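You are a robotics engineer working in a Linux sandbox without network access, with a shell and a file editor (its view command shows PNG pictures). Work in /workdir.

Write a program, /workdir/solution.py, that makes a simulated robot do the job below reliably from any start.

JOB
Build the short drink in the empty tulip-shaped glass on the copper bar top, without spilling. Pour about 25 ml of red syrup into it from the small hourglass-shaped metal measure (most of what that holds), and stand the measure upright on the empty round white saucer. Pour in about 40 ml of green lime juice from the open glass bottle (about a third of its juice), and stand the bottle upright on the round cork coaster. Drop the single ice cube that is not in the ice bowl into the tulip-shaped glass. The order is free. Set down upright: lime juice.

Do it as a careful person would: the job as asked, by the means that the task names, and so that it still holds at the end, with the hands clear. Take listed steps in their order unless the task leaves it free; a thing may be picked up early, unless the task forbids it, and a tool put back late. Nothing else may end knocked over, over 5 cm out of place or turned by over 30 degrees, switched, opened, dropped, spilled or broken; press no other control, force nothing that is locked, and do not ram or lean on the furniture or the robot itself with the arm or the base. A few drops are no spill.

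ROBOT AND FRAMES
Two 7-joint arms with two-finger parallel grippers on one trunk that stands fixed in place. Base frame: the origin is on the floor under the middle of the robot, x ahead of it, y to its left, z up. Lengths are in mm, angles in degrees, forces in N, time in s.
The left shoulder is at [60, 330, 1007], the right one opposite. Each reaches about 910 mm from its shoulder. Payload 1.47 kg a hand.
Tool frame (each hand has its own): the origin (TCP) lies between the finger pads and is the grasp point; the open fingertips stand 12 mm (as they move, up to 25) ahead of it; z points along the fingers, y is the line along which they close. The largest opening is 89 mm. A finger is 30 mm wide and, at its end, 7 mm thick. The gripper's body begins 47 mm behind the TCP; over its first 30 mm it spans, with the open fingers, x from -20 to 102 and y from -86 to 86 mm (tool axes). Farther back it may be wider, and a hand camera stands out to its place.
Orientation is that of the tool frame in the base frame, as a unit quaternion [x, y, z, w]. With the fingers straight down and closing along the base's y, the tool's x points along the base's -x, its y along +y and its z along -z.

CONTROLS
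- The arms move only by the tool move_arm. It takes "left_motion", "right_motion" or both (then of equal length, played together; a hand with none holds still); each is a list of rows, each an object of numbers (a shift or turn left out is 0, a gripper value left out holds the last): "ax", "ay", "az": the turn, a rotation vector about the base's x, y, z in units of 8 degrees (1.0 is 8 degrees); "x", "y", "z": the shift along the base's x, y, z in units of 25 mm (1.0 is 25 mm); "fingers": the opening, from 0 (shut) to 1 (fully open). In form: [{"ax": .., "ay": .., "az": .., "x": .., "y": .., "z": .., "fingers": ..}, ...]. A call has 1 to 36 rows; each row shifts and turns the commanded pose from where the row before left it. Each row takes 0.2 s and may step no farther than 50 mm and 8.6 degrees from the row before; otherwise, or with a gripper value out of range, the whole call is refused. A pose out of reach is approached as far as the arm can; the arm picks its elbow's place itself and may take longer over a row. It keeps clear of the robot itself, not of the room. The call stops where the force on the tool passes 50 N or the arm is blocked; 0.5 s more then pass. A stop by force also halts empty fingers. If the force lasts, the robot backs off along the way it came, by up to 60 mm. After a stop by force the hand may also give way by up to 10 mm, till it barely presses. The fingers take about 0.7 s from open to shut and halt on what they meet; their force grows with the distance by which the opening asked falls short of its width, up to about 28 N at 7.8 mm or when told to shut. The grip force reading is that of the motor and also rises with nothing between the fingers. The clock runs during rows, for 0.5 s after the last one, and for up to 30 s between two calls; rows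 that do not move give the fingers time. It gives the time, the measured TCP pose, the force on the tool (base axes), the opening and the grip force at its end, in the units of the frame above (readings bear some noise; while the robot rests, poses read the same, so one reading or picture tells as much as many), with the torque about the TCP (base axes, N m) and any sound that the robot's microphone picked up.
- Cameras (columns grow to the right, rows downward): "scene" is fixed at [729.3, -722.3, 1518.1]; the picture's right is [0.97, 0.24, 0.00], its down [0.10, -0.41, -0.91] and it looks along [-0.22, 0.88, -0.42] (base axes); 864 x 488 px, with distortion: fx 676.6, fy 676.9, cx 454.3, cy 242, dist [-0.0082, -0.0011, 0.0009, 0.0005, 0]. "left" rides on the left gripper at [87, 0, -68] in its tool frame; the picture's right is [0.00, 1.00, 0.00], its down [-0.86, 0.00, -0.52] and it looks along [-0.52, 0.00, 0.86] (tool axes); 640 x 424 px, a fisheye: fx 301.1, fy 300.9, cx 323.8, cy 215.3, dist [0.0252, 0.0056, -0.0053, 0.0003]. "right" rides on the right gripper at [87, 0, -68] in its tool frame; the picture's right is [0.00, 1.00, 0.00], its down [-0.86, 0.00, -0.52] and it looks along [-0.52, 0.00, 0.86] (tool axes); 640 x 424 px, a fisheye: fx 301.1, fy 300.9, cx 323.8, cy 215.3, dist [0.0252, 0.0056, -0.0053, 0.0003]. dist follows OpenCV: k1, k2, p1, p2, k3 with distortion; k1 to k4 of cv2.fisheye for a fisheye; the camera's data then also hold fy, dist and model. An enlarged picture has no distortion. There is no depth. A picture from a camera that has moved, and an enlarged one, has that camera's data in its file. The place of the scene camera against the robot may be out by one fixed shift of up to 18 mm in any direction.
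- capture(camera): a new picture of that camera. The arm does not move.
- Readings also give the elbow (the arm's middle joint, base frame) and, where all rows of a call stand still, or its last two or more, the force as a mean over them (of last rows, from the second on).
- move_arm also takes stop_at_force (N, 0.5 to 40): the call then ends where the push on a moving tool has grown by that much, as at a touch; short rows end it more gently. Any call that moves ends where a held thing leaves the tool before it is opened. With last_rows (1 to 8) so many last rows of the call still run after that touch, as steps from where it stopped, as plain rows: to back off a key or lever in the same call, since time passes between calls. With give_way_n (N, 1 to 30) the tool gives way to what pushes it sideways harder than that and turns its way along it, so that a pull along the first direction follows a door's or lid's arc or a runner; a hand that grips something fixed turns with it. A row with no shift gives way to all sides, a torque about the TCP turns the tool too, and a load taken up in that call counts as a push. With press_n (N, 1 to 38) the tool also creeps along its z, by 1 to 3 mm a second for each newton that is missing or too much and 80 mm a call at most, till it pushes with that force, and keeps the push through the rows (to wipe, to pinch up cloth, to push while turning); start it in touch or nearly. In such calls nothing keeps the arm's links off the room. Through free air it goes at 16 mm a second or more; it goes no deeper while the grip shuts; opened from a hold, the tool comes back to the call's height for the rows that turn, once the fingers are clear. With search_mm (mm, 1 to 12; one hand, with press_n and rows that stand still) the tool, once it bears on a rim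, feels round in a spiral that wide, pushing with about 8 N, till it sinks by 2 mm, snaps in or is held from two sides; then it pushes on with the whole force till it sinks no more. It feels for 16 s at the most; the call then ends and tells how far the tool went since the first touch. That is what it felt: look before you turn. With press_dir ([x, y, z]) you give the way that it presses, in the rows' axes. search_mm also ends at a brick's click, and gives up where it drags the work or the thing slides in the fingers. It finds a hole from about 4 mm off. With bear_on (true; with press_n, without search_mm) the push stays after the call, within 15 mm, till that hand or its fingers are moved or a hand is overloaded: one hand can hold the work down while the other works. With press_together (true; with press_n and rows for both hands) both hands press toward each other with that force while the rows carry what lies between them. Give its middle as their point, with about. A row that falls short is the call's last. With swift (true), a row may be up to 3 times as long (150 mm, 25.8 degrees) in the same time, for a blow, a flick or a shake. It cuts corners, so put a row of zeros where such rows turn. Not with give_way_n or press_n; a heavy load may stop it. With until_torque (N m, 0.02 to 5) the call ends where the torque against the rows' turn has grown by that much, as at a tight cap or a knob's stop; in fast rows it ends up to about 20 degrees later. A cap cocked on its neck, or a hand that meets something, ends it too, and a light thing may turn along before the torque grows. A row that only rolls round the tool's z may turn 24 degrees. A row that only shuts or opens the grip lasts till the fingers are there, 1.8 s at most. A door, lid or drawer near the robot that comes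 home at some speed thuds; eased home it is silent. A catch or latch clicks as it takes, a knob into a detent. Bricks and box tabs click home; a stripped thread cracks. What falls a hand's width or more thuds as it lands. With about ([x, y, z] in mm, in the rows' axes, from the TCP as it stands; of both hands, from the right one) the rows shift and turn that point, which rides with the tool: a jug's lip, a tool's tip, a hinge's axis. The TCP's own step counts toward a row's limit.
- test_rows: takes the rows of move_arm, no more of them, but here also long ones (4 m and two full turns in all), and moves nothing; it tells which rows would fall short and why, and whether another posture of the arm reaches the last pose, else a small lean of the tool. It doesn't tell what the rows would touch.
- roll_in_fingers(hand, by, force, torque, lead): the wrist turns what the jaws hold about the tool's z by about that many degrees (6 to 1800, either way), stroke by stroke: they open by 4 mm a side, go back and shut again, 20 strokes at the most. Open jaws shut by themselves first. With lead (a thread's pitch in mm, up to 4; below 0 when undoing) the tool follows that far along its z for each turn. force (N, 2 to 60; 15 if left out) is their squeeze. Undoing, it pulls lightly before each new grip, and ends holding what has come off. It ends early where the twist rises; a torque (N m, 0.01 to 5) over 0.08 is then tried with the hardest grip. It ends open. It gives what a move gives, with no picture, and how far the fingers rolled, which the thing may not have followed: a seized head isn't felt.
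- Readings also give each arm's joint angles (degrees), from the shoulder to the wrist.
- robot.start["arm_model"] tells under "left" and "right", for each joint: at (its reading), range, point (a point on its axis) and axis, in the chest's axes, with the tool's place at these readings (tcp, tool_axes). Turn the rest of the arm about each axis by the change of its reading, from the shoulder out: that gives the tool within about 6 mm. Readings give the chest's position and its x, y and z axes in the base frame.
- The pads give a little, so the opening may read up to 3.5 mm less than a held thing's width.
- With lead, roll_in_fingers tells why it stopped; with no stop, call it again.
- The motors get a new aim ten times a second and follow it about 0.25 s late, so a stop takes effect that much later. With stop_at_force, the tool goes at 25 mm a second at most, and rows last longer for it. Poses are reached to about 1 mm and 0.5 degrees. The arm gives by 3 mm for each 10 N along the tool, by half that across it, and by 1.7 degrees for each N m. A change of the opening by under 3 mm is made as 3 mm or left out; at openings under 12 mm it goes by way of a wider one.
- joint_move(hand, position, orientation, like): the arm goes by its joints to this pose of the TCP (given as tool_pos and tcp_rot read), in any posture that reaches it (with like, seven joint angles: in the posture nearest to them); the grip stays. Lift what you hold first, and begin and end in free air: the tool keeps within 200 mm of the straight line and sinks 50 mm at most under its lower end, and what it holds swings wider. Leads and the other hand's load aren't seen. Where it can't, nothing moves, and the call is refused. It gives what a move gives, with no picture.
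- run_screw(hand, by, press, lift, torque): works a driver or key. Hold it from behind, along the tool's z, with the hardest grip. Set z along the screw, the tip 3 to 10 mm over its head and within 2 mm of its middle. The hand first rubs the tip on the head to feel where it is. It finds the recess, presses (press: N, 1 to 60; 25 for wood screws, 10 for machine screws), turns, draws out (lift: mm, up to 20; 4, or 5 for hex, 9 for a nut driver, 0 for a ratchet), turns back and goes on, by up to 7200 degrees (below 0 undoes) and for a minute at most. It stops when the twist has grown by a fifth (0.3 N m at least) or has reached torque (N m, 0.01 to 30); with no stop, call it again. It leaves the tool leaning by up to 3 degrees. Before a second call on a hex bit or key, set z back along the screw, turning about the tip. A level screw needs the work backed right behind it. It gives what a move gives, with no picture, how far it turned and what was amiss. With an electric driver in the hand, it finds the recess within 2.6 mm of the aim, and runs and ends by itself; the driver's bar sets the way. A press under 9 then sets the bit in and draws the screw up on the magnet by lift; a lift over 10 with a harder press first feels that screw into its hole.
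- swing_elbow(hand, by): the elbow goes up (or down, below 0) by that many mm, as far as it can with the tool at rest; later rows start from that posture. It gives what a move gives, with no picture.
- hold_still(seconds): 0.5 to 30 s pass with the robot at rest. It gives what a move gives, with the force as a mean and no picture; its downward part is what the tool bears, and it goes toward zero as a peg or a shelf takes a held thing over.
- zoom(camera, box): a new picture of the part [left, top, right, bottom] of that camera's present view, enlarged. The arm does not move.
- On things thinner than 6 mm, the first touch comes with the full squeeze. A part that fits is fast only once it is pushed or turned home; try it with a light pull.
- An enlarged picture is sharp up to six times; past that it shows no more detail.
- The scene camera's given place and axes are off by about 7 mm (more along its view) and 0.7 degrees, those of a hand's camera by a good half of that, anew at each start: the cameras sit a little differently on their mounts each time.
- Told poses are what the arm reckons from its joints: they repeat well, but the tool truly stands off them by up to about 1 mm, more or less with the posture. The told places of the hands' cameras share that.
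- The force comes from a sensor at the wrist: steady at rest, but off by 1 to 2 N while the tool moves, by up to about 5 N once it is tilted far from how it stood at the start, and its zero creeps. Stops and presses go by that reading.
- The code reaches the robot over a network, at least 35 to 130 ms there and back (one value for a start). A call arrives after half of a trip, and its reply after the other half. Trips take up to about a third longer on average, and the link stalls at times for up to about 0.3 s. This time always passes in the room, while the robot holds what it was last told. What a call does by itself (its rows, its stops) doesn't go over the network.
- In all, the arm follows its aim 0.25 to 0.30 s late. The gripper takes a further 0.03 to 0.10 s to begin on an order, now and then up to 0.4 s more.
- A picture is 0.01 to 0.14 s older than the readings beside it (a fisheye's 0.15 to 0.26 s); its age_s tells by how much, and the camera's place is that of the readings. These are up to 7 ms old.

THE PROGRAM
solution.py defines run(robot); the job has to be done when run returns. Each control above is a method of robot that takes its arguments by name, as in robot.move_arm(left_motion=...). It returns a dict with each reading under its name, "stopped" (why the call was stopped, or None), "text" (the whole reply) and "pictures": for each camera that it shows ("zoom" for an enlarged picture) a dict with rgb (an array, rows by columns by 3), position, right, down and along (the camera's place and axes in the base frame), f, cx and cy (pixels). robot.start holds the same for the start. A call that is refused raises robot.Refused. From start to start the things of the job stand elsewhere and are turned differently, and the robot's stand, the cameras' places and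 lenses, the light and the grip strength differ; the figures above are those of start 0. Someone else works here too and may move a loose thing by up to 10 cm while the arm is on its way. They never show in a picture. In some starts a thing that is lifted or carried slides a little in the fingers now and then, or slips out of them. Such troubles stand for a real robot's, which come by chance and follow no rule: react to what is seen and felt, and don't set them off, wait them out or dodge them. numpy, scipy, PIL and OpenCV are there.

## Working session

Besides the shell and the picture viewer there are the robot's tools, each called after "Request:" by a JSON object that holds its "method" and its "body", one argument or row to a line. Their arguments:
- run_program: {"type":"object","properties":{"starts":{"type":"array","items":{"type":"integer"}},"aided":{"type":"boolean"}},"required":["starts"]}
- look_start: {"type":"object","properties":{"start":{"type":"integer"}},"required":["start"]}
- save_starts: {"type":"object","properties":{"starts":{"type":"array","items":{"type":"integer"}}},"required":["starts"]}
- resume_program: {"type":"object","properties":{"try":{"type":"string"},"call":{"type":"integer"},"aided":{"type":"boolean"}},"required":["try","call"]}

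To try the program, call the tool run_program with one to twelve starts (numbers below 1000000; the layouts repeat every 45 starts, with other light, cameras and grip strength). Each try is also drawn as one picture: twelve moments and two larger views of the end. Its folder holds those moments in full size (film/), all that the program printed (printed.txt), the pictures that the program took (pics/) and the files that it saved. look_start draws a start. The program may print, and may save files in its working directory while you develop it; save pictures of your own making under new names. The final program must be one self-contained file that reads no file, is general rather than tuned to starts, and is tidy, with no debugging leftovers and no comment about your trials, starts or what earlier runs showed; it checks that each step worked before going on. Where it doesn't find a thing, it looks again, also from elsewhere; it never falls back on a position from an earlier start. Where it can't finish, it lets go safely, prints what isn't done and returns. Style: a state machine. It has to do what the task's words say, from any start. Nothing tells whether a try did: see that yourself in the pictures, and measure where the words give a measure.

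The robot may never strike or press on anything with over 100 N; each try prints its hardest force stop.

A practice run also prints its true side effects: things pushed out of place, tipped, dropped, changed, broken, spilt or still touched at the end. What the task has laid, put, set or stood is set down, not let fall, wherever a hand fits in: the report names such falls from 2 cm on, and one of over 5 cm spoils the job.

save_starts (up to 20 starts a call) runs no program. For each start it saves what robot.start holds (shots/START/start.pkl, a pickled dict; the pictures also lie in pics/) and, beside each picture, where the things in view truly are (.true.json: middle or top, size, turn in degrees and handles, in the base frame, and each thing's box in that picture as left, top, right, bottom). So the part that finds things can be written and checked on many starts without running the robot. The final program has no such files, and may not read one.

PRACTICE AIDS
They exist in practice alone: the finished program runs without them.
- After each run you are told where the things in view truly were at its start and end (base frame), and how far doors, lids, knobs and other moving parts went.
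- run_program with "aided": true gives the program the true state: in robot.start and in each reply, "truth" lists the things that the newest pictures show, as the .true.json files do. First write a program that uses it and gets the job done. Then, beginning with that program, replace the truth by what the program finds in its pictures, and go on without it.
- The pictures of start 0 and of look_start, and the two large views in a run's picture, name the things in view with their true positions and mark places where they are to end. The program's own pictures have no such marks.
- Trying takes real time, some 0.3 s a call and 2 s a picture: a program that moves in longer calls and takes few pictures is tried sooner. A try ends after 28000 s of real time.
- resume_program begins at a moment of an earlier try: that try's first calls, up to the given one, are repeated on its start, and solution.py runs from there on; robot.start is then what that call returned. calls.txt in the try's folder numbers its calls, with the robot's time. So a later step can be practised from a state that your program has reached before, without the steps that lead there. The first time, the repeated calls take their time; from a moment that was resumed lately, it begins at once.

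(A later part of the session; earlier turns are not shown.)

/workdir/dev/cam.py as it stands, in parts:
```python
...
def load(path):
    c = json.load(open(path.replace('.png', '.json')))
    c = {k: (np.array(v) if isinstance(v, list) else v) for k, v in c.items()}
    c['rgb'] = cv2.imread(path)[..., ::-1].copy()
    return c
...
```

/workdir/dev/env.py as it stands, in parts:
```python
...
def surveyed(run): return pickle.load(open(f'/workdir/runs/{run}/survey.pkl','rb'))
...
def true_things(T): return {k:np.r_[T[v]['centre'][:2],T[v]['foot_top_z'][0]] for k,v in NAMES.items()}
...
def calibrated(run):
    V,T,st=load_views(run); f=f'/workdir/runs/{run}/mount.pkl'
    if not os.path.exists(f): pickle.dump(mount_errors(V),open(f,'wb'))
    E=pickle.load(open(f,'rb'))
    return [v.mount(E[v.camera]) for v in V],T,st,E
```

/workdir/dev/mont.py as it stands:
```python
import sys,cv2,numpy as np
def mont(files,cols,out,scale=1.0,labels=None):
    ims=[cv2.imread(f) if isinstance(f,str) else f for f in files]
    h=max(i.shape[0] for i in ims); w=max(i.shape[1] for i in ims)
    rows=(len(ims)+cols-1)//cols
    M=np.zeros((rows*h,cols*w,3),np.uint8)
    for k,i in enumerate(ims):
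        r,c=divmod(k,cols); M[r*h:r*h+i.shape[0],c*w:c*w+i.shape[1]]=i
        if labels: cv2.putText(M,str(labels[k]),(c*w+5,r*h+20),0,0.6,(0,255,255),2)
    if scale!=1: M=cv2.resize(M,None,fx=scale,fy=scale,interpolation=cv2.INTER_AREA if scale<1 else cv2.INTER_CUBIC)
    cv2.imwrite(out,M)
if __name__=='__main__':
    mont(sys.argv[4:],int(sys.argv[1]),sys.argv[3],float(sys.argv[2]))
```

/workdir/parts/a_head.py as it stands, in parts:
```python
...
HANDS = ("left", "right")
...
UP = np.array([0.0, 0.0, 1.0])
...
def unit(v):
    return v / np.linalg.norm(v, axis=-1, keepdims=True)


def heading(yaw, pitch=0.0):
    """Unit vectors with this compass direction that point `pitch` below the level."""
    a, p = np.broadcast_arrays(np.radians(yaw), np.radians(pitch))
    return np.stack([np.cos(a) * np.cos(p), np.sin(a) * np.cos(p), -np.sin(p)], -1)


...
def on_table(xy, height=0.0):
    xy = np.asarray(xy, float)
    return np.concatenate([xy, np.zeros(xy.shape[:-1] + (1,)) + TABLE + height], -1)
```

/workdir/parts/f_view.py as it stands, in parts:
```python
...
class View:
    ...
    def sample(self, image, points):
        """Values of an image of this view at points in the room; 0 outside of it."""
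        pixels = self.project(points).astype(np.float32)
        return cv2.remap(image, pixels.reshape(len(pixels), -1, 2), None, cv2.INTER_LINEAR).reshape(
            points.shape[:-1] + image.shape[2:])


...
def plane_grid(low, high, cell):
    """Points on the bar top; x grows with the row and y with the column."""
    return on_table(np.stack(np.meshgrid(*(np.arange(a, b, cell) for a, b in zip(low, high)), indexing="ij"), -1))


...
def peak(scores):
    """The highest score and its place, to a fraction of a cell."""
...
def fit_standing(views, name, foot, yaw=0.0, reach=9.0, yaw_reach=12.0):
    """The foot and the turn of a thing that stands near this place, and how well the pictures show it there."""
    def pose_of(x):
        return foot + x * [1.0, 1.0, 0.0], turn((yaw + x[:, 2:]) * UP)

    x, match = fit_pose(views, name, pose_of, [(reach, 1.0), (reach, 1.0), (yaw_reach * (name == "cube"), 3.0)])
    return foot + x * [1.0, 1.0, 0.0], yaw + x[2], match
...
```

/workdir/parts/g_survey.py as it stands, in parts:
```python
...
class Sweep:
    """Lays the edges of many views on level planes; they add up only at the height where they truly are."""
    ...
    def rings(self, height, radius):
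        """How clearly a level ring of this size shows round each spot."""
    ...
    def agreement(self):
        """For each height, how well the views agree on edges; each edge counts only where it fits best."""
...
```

View /workdir/view/a.png

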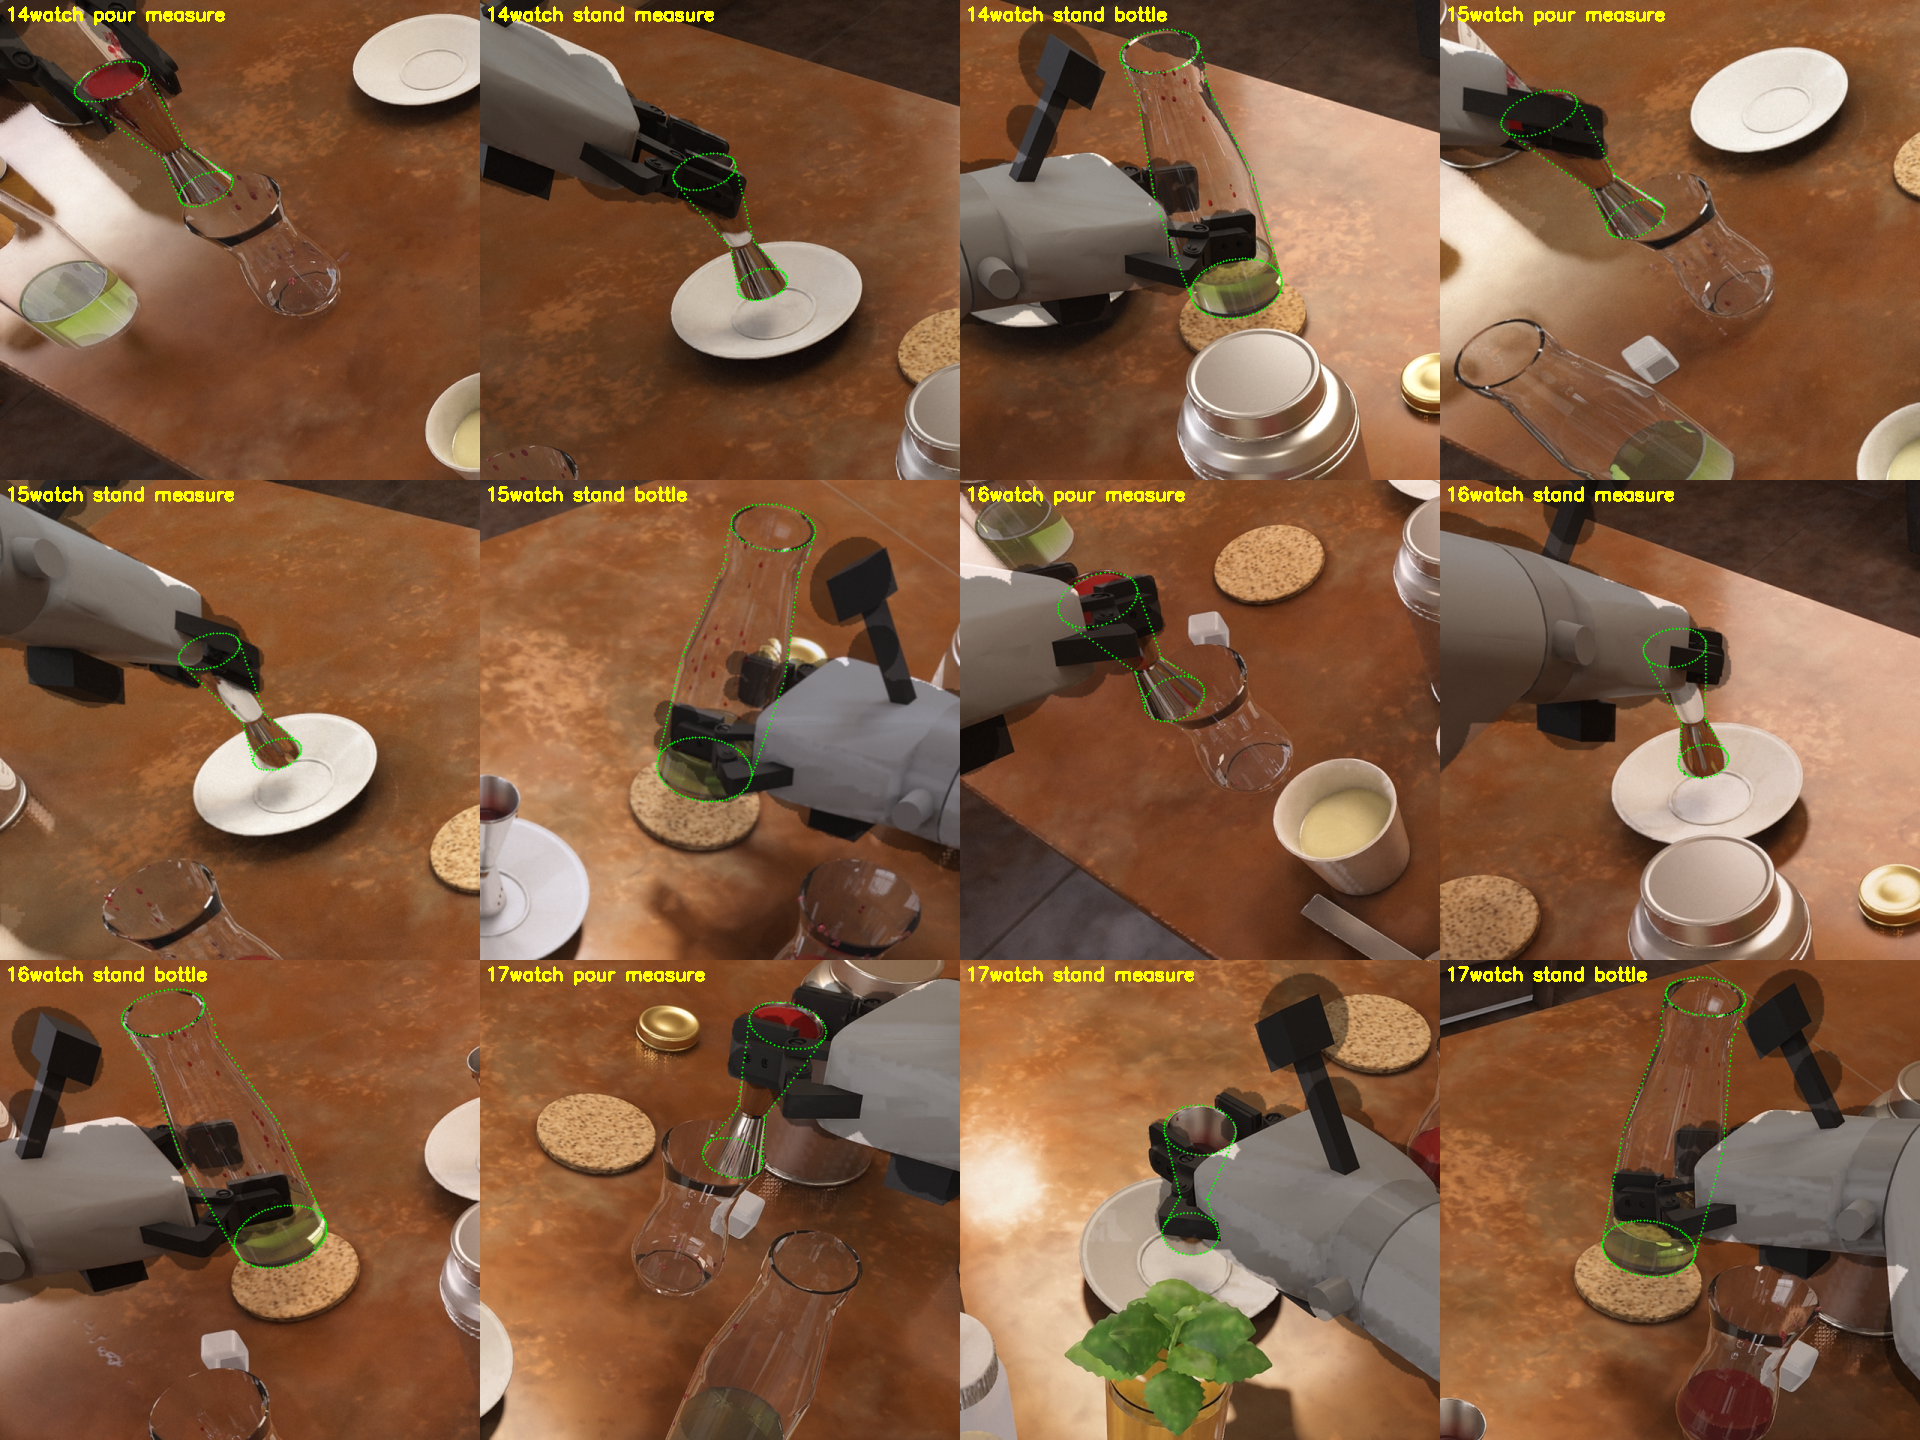

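```bash
cd /workdir; export OMP_NUM_THREADS=1 OPENBLAS_NUM_THREADS=1; cat > /tmp/a.py <<'E'
exec(open('/workdir/dev/env.py').read())
PROBES={'saucer':((20,74.5),[(8,45),(7,15)]),'coaster':((6,50),[(6,35),(6,12)]),'measure':((88,21.5),[(86,12)]),'cube':((25,14),[(22,7),(0,34)]),'glass':((110,34),[(105,20),(60,10)]),'bottle':((169,24),[(169,14),(14,18)])}
def colour(V,pts):
    vals=[]
    for v in V:
        ok=(v.sample(v.clear,pts[None])[0]>0.99)&(unit(v.position-pts)[:,2]>0.7)
        vals.append(v.sample(v.logs,pts[None])[0][ok]-v.base)
    vals=np.concatenate(vals)
    return np.median(vals@np.array([[1,-1,0],[0,1,-1],[1/3,1/3,1/3]]).T,0) if len(vals) else np.full(3,np.nan)
out=[]
for run in sys.argv[1:]:
    V,T,st,E=calibrated(run); th=true_things(T); sw=Sweep(V)
    g=plane_grid((450,-500),(900,500),10.)
    for h in HANDS:
        b=np.median(np.concatenate([v.sample(v.logs,g)[v.sample(v.clear,g)>0.99] for v in V if v.camera==h]),0)
        for v in V:
            if v.camera==h: v.base=b
    for n,(ring,probes) in PROBES.items():
        R=sw.rings(*ring)
        for k in range(4):
            m,idx=peak(R); foot=on_table(sw.LOW+idx*sw.CELL); cv2.circle(R,(int(idx[1]),int(idx[0])),15,0,-1)
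            cols=[colour(V,foot+z*UP+r*heading(np.arange(0,360,20.))) for z,r in probes]
            top=foot+ring[0]*UP
            near=sorted((v for v in V if v.sample(v.clear,np.array([[foot,top]])).min()>0.99),key=lambda v:np.linalg.norm(v.position-top))[:6]
            if near: f,yaw,om=fit_standing(near,n,foot,reach=4,yaw_reach=45)
            else: f,yaw,om=foot,0,0
            true=np.linalg.norm(foot-th[n])<12
            out.append((n,true,run,m,om,cols,foot,(foot-th[n])[:2],(f-th[n])[:2],(yaw-T['ice cube']['yaw']+45)%90-45,len(near)))
pickle.dump(out,open(f'/tmp/cand_{sys.argv[1]}.pkl','wb'))
E
(python3 /tmp/a.py 029_start{6,7,8,9,10,11} &  python3 /tmp/a.py 031_start{12,13,14,15,16,17}; wait); cat > /tmp/b.py <<'E'
import pickle,glob,numpy as np
np.set_printoptions(precision=1,suppress=True,linewidth=180)
O=sum([pickle.load(open(f,'rb')) for f in glob.glob('/tmp/cand_*.pkl')],[])
for n in ('saucer','coaster','measure','cube','glass','bottle'):
    print(n)
    for true in (1,0):
        L=sorted([o for o in O if o[0]==n and o[1]==true],key=lambda o:-o[3]-o[4])
        for o in (L if true else L[:6]): print(' ',true,o[2][9:],'%.2f %.2f'%o[3:5],*[(c*100).round().astype(int) for c in o[5]],*((o[7],o[8],'%.0f'%o[9] if n=='cube' else '') if true else (o[6][:2].round(),)),o[10])
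E
python3 /tmp/b.py
```

```text
saucer
  1 14 0.62 0.59 [-34 -35  82] [-35 -37  85] [-0.9 -0.7] [-0.4 -0.6]  6
  1 15 0.60 0.58 [-34 -37  75] [-34 -37  76] [ 0.4 -0.2] [-0.   0.2]  6
  1 11 0.57 0.60 [-34 -36  77] [-34 -36  81] [ 0.  -0.3] [0.2 0.7]  6
  1 8 0.60 0.57 [-35 -36  85] [-35 -36  86] [-0.4 -1.7] [-0.3 -1.2]  6
  1 12 0.59 0.57 [-31 -31  78] [-31 -31  79] [-0.5  0.1] [0.  0.4]  6
  1 17 0.53 0.63 [-33 -30  88] [-34 -31  92] [-0.3 -1.8] [ 0.  -1.5]  6
  1 7 0.58 0.56 [-31 -33  73] [-31 -33  73] [-1.4 -1.5] [-1.1 -1. ]  6
  1 10 0.53 0.61 [-35 -36  82] [-36 -37  86] [-1.1 -1.6] [-1.1 -1.3]  6
  1 6 0.54 0.57 [-34 -37  75] [-35 -39  78] [-2.3  0.8] [-2.4  1.1]  6
  1 16 0.53 0.57 [-35 -35  84] [-38 -37  84] [ 0.3 -1.8] [ 0.5 -1.4]  6
  1 13 0.53 0.56 [-34 -33  85] [-35 -33  85] [-0.6 -0.7] [ 0.1 -0.6]  6
  1 9 0.55 0.54 [-34 -32  90] [-35 -33  92] [-0.6  1.1] [0.2 1.8]  6
  0 13 0.30 0.23 [-33 -31  73] [-36 -22  43] [ 586. -665.] 6
  0 10 0.29 0.23 [-33 -32  70] [-35 -24  47] [ 584. -667.] 6
  0 15 0.21 0.25 [-33 -35  72] [-38 -23  51] [ 589. -774.] 6
  0 16 0.20 0.25 [-33 -31  75] [-37 -24  67] [ 587. -774.] 6
  0 6 0.20 0.24 [-33 -33  72] [-37 -21  54] [ 588. -772.] 6
  0 11 0.20 0.23 [-34 -33  70] [-38 -26  61] [ 589. -774.] 6
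coaster
  1 11 0.52 0.69 [-13  -3  42] [-13  -3  44] [ 0.6 -0.3] [ 1.2 -0.5]  6
  1 13 0.50 0.65 [-14  -2  44] [-13  -2  43] [ 0.3 -1.4] [ 0.9 -1.3]  6
  1 16 0.49 0.66 [-13  -2  41] [-13  -2  43] [ 0.7 -1. ] [ 1.4 -0.7]  6
  1 15 0.49 0.64 [-17  -8  49] [-16  -7  47] [ 0.4 -0.1] [ 1.6 -0.2]  6
  1 6 0.49 0.63 [-18 -10  50] [-18 -10  51] [-2.   1.5] [-0.6  1.2]  6
  1 12 0.48 0.63 [-13  -3  45] [-13  -2  44] [0.1 0.5] [1.4 0.8]  6
  1 14 0.50 0.61 [-18  -9  56] [-17  -7  54] [-0.8 -0.5] [ 0.5 -0.8]  6
  1 8 0.50 0.58 [-14  -4  48] [-14  -4  50] [-0.4 -1.7] [ 0.9 -1.9]  6
  1 7 0.49 0.59 [-14  -5  46] [-13  -4  44] [-1.7 -0.7] [-0.1 -0.3]  6
  1 9 0.46 0.60 [-18  -5  62] [-17  -4  61] [-0.4  1.8] [1.6 1.9]  6
  1 10 0.43 0.58 [-18  -6  54] [-17  -6  53] [-0.9 -1.6] [ 1.  -1.7]  6
  1 17 0.40 0.55 [-17  -4  66] [-16  -2  62] [-0.8 -1.4] [ 1.1 -1.2]  6
  0 17 0.19 0.28 [ -5 -13 -18] [ -5 -14 -19] [ 812. -207.] 6
  0 9 0.18 0.26 [ -6 -14 -17] [ -5 -13 -19] [ 814. -204.] 6
  0 8 0.21 0.22 [ -3 -15 -23] [ -1 -15 -26] [ 664. -207.] 6
  0 6 0.20 0.23 [  0 -16 -21] [  2 -15 -30] [ 665. -153.] 6
  0 17 0.16 0.26 [-16 -17   5] [-11 -10   5] [775. 432.] 6
  0 12 0.17 0.25 [-24  -9  28] [-27 -16  51] [ 479. -245.] 6
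measure
  1 13 0.40 0.40 [ 89 -30 -38] [-0.7 -2.7] [-1.2 -1.9]  6
  1 7 0.37 0.40 [108 -30 -47] [-1.9 -2.7] [-1.9 -1.9]  6
  1 14 0.38 0.37 [ 93 -31 -35] [-1.7 -0.9] [-0.7 -0.9]  6
  1 8 0.39 0.34 [ 81 -31 -27] [-0.7 -2.5] [-0.6 -1.4]  6
  1 10 0.38 0.35 [ 87 -31 -37] [-2.1 -2.9] [-1.6 -1.6]  6
  1 16 0.38 0.35 [ 84 -32 -26] [ 0.1 -1.7] [-0.5 -1.3]  6
  1 9 0.39 0.33 [ 83 -30 -24] [ 0.9 -1.6] [-0.7 -1.1]  6
  1 12 0.38 0.33 [100 -29 -56] [-1.3 -0.2] [-1.2 -0.7]  6
  1 17 0.39 0.32 [ 77 -28 -26] [-0.8 -2.7] [-1.  -2.7]  6
  1 11 0.40 0.30 [ 83 -30 -35] [-0.1 -0.7] [-0.6 -1.2]  6
  1 15 0.37 0.33 [ 95 -31 -45] [-0.6 -0.6] [-1.8  0.2]  6
  1 6 0.38 0.31 [102 -30 -45] [-1.4 -1.3] [-2.   0.3]  6
  0 15 0.18 0.17 [  4 -37  18] [ 517. -286.] 6
  0 17 0.19 0.16 [ -8 -38  39] [ 666. -343.] 6
  0 16 0.16 0.18 [-10 -41  34] [ 516. -287.] 6
  0 14 0.17 0.16 [ -7 -42  34] [ 516. -288.] 6
  0 8 0.18 0.15 [ -2 -38  22] [ 516. -340.] 6
  0 7 0.18 0.14 [ -8 -37  32] [ 514. -338.] 6
cube
  1 12 0.36 0.51 [-31 -35  65] [  8   4 -27] [-0.1 -0.3] [-0.1 -0.8] 1 6
  1 8 0.35 0.50 [-33 -37  63] [ 10   5 -17] [ 0.1 -1.7] [-0.  -0.7] -2 6
  1 6 0.37 0.47 [-31 -39  60] [ 13  11 -23] [-1.5  0.2] [-1.4  0.1] -1 6
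  1 11 0.36 0.47 [-31 -36  63] [  3   0 -16] [ 0.8 -0.9] [ 0.7 -1. ] 0 6
  1 13 0.34 0.46 [-32 -34  65] [ 5  4 -7] [ 0.6 -2. ] [ 0.8 -2.2] -4 6
  1 15 0.38 0.40 [-32 -37  60] [ 12   5 -32] [ 0.5 -0.5] [ 0.3 -0.9] 5 6
  1 14 0.36 0.42 [-34 -38  62] [ 10   3 -27] [-0.6 -1.2] [-1.  -0.4] -4 6
  1 10 0.30 0.39 [-34 -36  64] [  6   7 -19] [-0.8 -2.4] [-1.7 -2.4] -1 6
  1 9 0.31 0.37 [-35 -36  78] [  7   7 -12] [0.4 0.3] [1.5 1.3] -4 6
  1 7 0.32 0.33 [-31 -35  66] [  7   4 -17] [-1.5 -1.4] [-1. -1.] -7 6
  1 17 0.28 0.37 [-34 -34  77] [2 5 7] [-2.  -1.9] [-0.7 -1.4] -5 6
  1 16 0.33 0.16 [-33 -37  63] [  8   8 -15] [ 0.6 -0.9] [ 1.7 -1.5] 14 6
  0 13 0.21 0.25 [-14  -1  35] [-2  6 -8] [ 800. -695.] 6
  0 14 0.20 0.16 [-31 -38  79] [-30 -35  71] [636. 704.] 6
  0 10 0.17 0.19 [-12   0  24] [  0   4 -12] [ 799. -696.] 6
  0 7 0.19 0.17 [-29 -36  70] [-27 -34  46] [636. 653.] 6
  0 12 0.19 0.16 [-29 -33  77] [-26 -30  49] [638. 655.] 6
  0 11 0.18 0.16 [-31 -37  74] [-28 -35  62] [638. 705.] 6
glass
  1 15 0.35 0.32 [ 2 -2 -6] [  0 -10 -13] [ 0.4 -0.9] [ 0.1 -0.5]  6
  1 13 0.30 0.34 [  1  -5 -14] [  0  -8 -11] [ 0.  -2.4] [ 0.2 -2. ]  6
  1 11 0.32 0.32 [  4  -3 -13] [ -1 -10  -6] [ 0.5 -1. ] [ 0.6 -0.6]  6
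  1 12 0.31 0.30 [  3  -8 -15] [  0 -11 -17] [-0.1 -0.2] [0.2 0.4]  6
  1 14 0.31 0.29 [ 3 -4 -8] [  0 -14  -6] [-0.4 -2.1] [-1.  -1.6]  6
  1 8 0.30 0.29 [  5  -2 -10] [  0  -9 -10] [ 0.2 -1.3] [-0.2 -1.2]  6
  1 7 0.28 0.31 [  0  -7 -14] [  0 -10 -12] [-1.8 -1.4] [-1.1 -0.7]  6
  1 17 0.29 0.28 [ 0 -5 12] [-1 -6 10] [-0.5 -2. ] [-0.3 -1.3]  6
  1 10 0.27 0.30 [ 2 -2 -6] [ 0 -9 -7] [-2.  -1.6] [-1.6 -0.8]  6
  1 6 0.28 0.28 [ 3 -4 -6] [  2 -10 -11] [-1.4  0.4] [-1.5  2. ]  6
  1 16 0.28 0.29 [ 2 -6 -3] [  0 -10  -5] [-0.2 -0.1] [-0.1 -0. ]  6
  1 9 0.29 0.26 [ 0 -2  8] [-1 -7  3] [0.  0.8] [0.7 0.7]  6
  0 11 0.26 0.17 [-22   4 -15] [-23   0 -21] [ 662. -375.] 6
  0 12 0.25 0.18 [-22   6  -5] [-24  -2 -10] [ 662. -423.] 6
  0 8 0.25 0.18 [-20   5  -8] [-23  -4 -11] [ 663. -423.] 6
  0 16 0.24 0.18 [-21   4  -7] [-23  -1 -13] [ 663. -374.] 6
  0 14 0.25 0.17 [-21   2  -9] [-23   0 -13] [ 660. -375.] 6
  0 7 0.24 0.18 [-20   5  -9] [-22  -1 -15] [ 661. -422.] 6
bottle
  1 14 0.33 0.34 [-6 -5  3] [-20  -7 -19] [-0.3 -1. ] [ 0.3 -1.3]  6
  1 6 0.30 0.37 [-4 -5 -6] [-17  -9 -16] [-0.7 -0.3] [-1.3 -0.2]  6
  1 8 0.31 0.33 [-8 -8 -1] [-23  -1 -17] [ 0.3 -1.4] [-0.3 -1.3]  6
  1 13 0.32 0.31 [-11  -7  14] [-25   1  -9] [ 1.1 -1.8] [ 0.3 -1.7]  6
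  1 17 0.29 0.34 [-7 -5  2] [-21  -7  -5] [-0.3 -2. ] [-0.1 -1.2]  6
  1 7 0.27 0.36 [ 0 -4 -1] [-17  -7 -14] [-0.9 -1.8] [-1.4 -1.7]  6
  1 16 0.33 0.29 [-8 -9 10] [-25   4  -9] [ 1.2 -1.2] [ 1. -2.]  6
  1 10 0.30 0.32 [-6 -4  4] [-26   3  -6] [-2.2 -2.2] [-1.7 -1.2]  6
  1 12 0.30 0.32 [-12 -11  -7] [-25   1  -7] [ 0.2 -0.2] [-0.2 -0.8]  6
  1 11 0.30 0.30 [-6 -6 13] [-21   1  -7] [ 0.8 -1.1] [ 0.7 -0.9]  6
  1 9 0.27 0.31 [-4  0 11] [-24  -2  -3] [ 0.6 -0.8] [ 0.8 -0.7]  6
  1 15 0.25 0.31 [  4  -1 -11] [-19  -7 -24] [ 0.6 -0.3] [-0.1 -0.3]  6
  0 17 0.34 0.38 [-26   3  65] [ -2 -11   3] [558. 461.] 6
  0 9 0.33 0.36 [-28  -3  72] [ -1 -11   0] [555. 464.] 6
  0 13 0.30 0.39 [-22   6  42] [ -7 -13  -7] [409. 611.] 5
  0 10 0.28 0.37 [-22   6  33] [ -8 -12  -5] [407. 612.] 5
  0 8 0.28 0.37 [-22   6  39] [ -3 -14 -15] [405. 462.] 6
  0 14 0.25 0.37 [-20   9  37] [ -2 -13 -14] [406. 514.] 5
```

```bash
cd /workdir; export OMP_NUM_THREADS=1 OPENBLAS_NUM_THREADS=1; cat > /tmp/a.py <<'E'
exec(open('/workdir/dev/env.py').read())
for run in sys.argv[1:]:
    V,T,st,E=calibrated(run); t=time.time(); sw=Sweep(V); t1=time.time(); A,C=sw.agreement(); print(run,len(V),t1-t,time.time()-t1)
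    np.savez(f'/tmp/agree_{run}.npz',A=A.astype(np.float16),C=C)
E
(python3 /tmp/a.py 029_start{6,7,8,9,10,11} &  python3 /tmp/a.py 031_start{12,13,14,15,16,17}; wait); cat > /tmp/b.py <<'E'
exec(open('/workdir/dev/env.py').read())
ims=[]
for run,thr in (('031_start14',1.0),('031_start14',1.25),('031_start17',1.25)):
    d=np.load(f'/tmp/agree_{run}.npz'); A=d['A'].astype(np.float32); C=d['C']; T=surveyed(run)[1]
    H=((A>thr)*Sweep.HEIGHTS[:,None,None]).max(0)
    im=cv2.applyColorMap((H*255/270).astype(np.uint8),cv2.COLORMAP_TURBO); im[H==0]=255; im[(C[25]<3)&(H==0)]=200
    im=cv2.resize(im,None,fx=2,fy=2,interpolation=cv2.INTER_NEAREST)
    for k,t in T.items():
        c=t['centre']; cv2.circle(im,(int(c[1]+780),int(c[0]-280)),int(max(t['size'][:2])/2),(0,0,0),1)
    ims.append(im[:700][::-1,::-1])
cv2.imwrite('view/a.png',np.vstack(ims))
E
python3 /tmp/b.py
```

```text
031_start12 25 3.1650049686431885 26.14758849143982
031_start13 25 3.3030481338500977 27.60187339782715
031_start14 26 3.1086673736572266 28.457711458206177
031_start15 25 2.9635753631591797 27.972747325897217
031_start16 25 3.1372392177581787 28.47302484512329
031_start17 25 2.788846015930176 27.46646523475647
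029_start6 26 3.1795406341552734 27.29871416091919
029_start7 25 3.057612657546997 27.741008520126343
029_start8 26 3.028623342514038 28.37489891052246
029_start9 25 2.899984359741211 27.432672262191772
029_start10 25 3.1344516277313232 28.069528102874756
029_start11 25 2.8299596309661865 28.700823068618774
```

View /workdir/view/a.png

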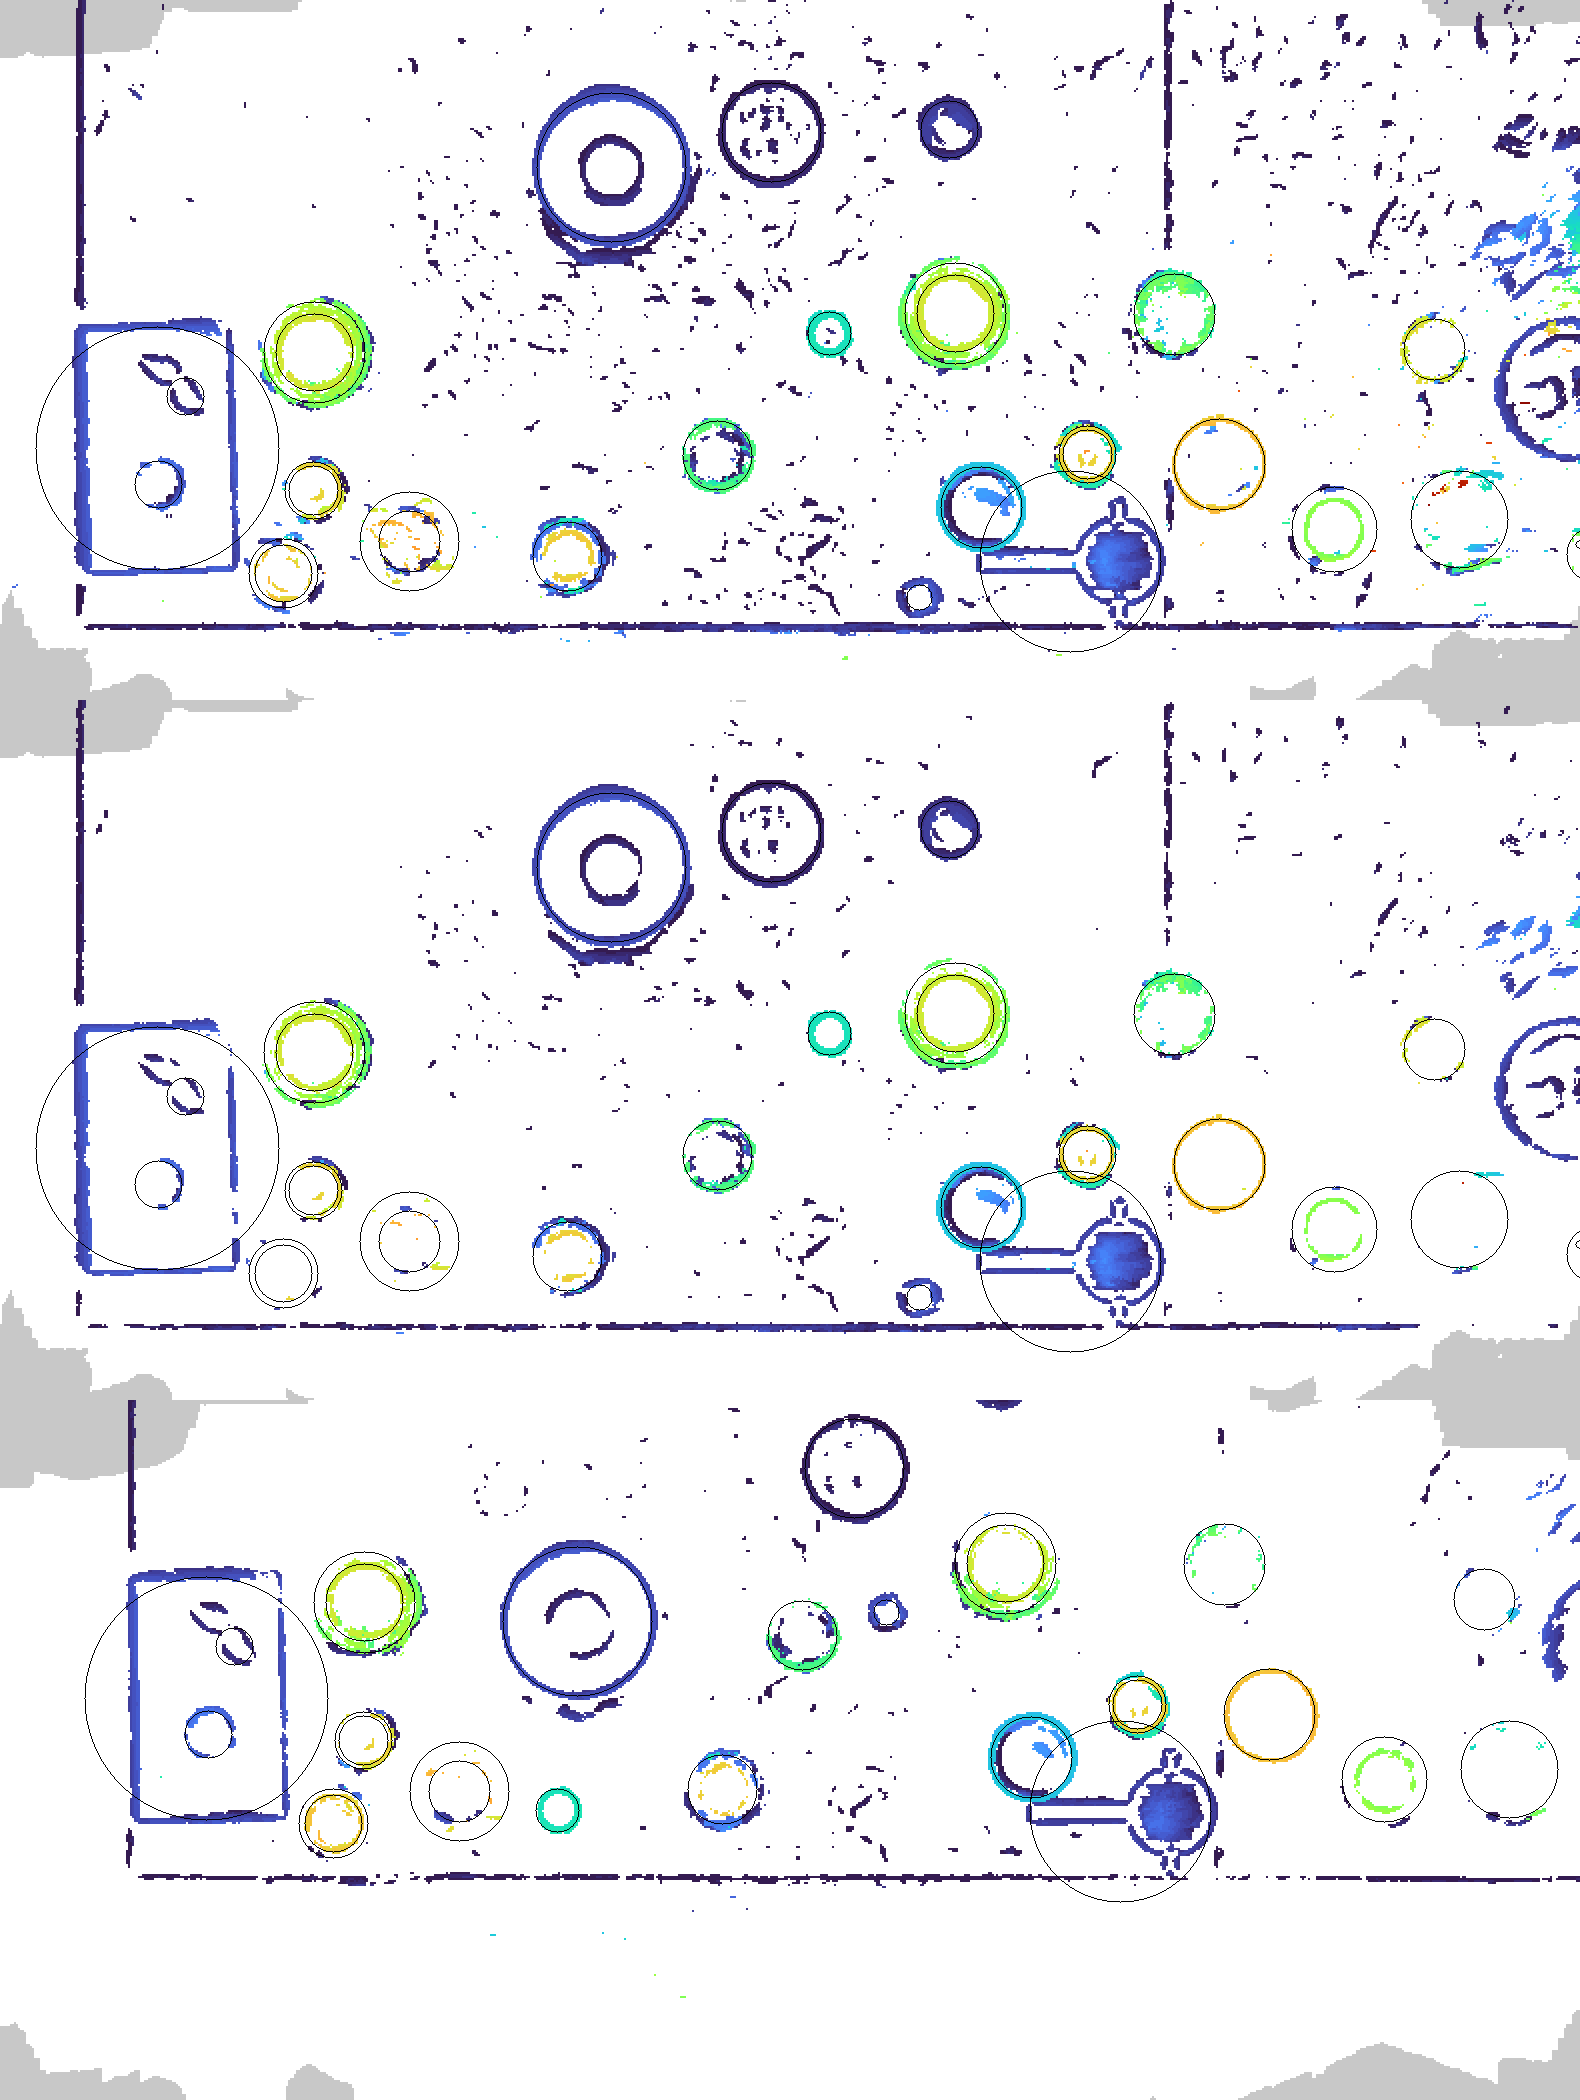

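```bash
cd /workdir; export OMP_NUM_THREADS=1 OPENBLAS_NUM_THREADS=1; cat > /tmp/b.py <<'E'
exec(open('/workdir/dev/env.py').read())
ims=[]
for run,thr in (('031_start14',0.7),('031_start14',0.85),('031_start17',0.8)):
    d=np.load(f'/tmp/agree_{run}.npz'); A=d['A'].astype(np.float32); C=d['C']; T=surveyed(run)[1]
    H=((A>thr)*Sweep.HEIGHTS[:,None,None]).max(0)
    im=cv2.applyColorMap((H*255/270).astype(np.uint8),cv2.COLORMAP_TURBO); im[H<14]=255; im[(C[25]<5)&(H<14)]=200
    im=cv2.resize(im,None,fx=2,fy=2,interpolation=cv2.INTER_NEAREST)
    for k,t in T.items():
        c=t['centre']; cv2.circle(im,(int(c[1]+780),int(c[0]-280)),int(max(t['size'][:2])/2),(0,0,0),1)
    ims.append(im[:700][::-1,::-1])
cv2.imwrite('view/a.png',np.vstack(ims))
print({k:(t['size'],t['foot_top_z']) for k,t in T.items()})
E
python3 /tmp/b.py
```

```text
{'spirit measure': ([44.0, 42.0, 88.0], [940.0, 1028.0]), 'tulip glass': ([70.0, 70.0, 110.0], [940.0, 1050.0]), 'saucer': ([150.0, 148.0, 20.0], [940.0, 960.0]), 'lime juice bottle': ([71.0, 71.0, 169.0], [940.0, 1109.0]), 'coaster': ([100.0, 100.0, 6.0], [940.0, 946.0]), 'ice cube': ([26.0, 26.0, 25.0], [940.0, 965.0]), ('mint sprig', 590.0, 340.0): ([101.0, 91.0, 58.0], [1074.0, 1137.0]), ('bottle cap', 560.0, 470.0): ([59.0, 57.0, 12.0], [1100.0, 1112.0]), ('long mocktail', 590.0, 340.0): ([63.0, 63.0, 156.0], [940.0, 1096.0]), ('nozzle cap', 640.0, 440.0): ([51.0, 50.0, 46.0], [1090.0, 1136.0]), ('glass bottle', 560.0, 470.0): ([71.0, 71.0, 169.0], [940.0, 1109.0]), ('tea syrup bottle', 640.0, 440.0): ([58.0, 58.0, 163.0], [940.0, 1103.0]), ('nozzle cap', 680.0, -340.0): ([51.0, 50.0, 46.0], [1090.0, 1136.0]), ('juice cup', 620.0, -230.0): ([83.0, 83.0, 70.0], [940.0, 1010.0]), ('cocktail strainer', 570.0, -320.0): ([183.0, 120.0, 14.0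], [940.0, 954.0]), ('hibiscus syrup bottle', 680.0, -340.0): ([58.0, 58.0, 163.0], [940.0, 1103.0]), ('shaker tin', 660.0, -470.0): ([93.0, 93.0, 175.0], [940.0, 1115.0]), ('shaker top', 600.0, -580.0): ([86.0, 86.0, 128.0], [940.0, 1068.0]), ('tin lid', 820.0, -210.0): ([78.0, 76.0, 16.0], [1077.0, 1094.0]), ('tin lid', 780.0, 440.0): ([78.0, 76.0, 16.0], [1077.0, 1094.0]), ('tea tin', 780.0, 440.0): ([102.0, 102.0, 150.0], [940.0, 1090.0]), ('lime', 640.0, 590.0): ([49.0, 49.0, 46.0], [935.0, 1000.0]), ('ginger slice', 730.0, 560.0): ([39.0, 23.0, 3.0], [946.0, 949.0]), ('garnish plate', 680.0, 590.0): ([149.0, 244.0, 22.0], [940.0, 962.0]), ('tea tin', 820.0, -210.0): ([102.0, 102.0, 150.0], [940.0, 1090.0]), ('cardamom jar', 820.0, -420.0): ([82.0, 82.0, 120.0], [940.0, 1060.0]), ('tea carafe', 610.0, -710.0): ([98.0, 98.0, 250.0], [940.0, 1190.0]), ('highball glass', 780.0, -680.0): ([63.0, 63.0, 156.0], [940.0, 1096.0]), ('steel straw', 580.0, -830.0): ([8.0, 8.0, 200.0], [944.0, 1143.0]), ('steel straw', 590.0, -840.0): ([8.0, 8.0, 200.0], [944.0, 1143.0]), ('steel straw', 560.0, -860.0): ([8.0, 8.0, 200.0], [944.0, 1144.0]), ('straw pot', 580.0, -840.0): ([56.0, 56.0, 125.0], [940.0, 1065.0])}
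```

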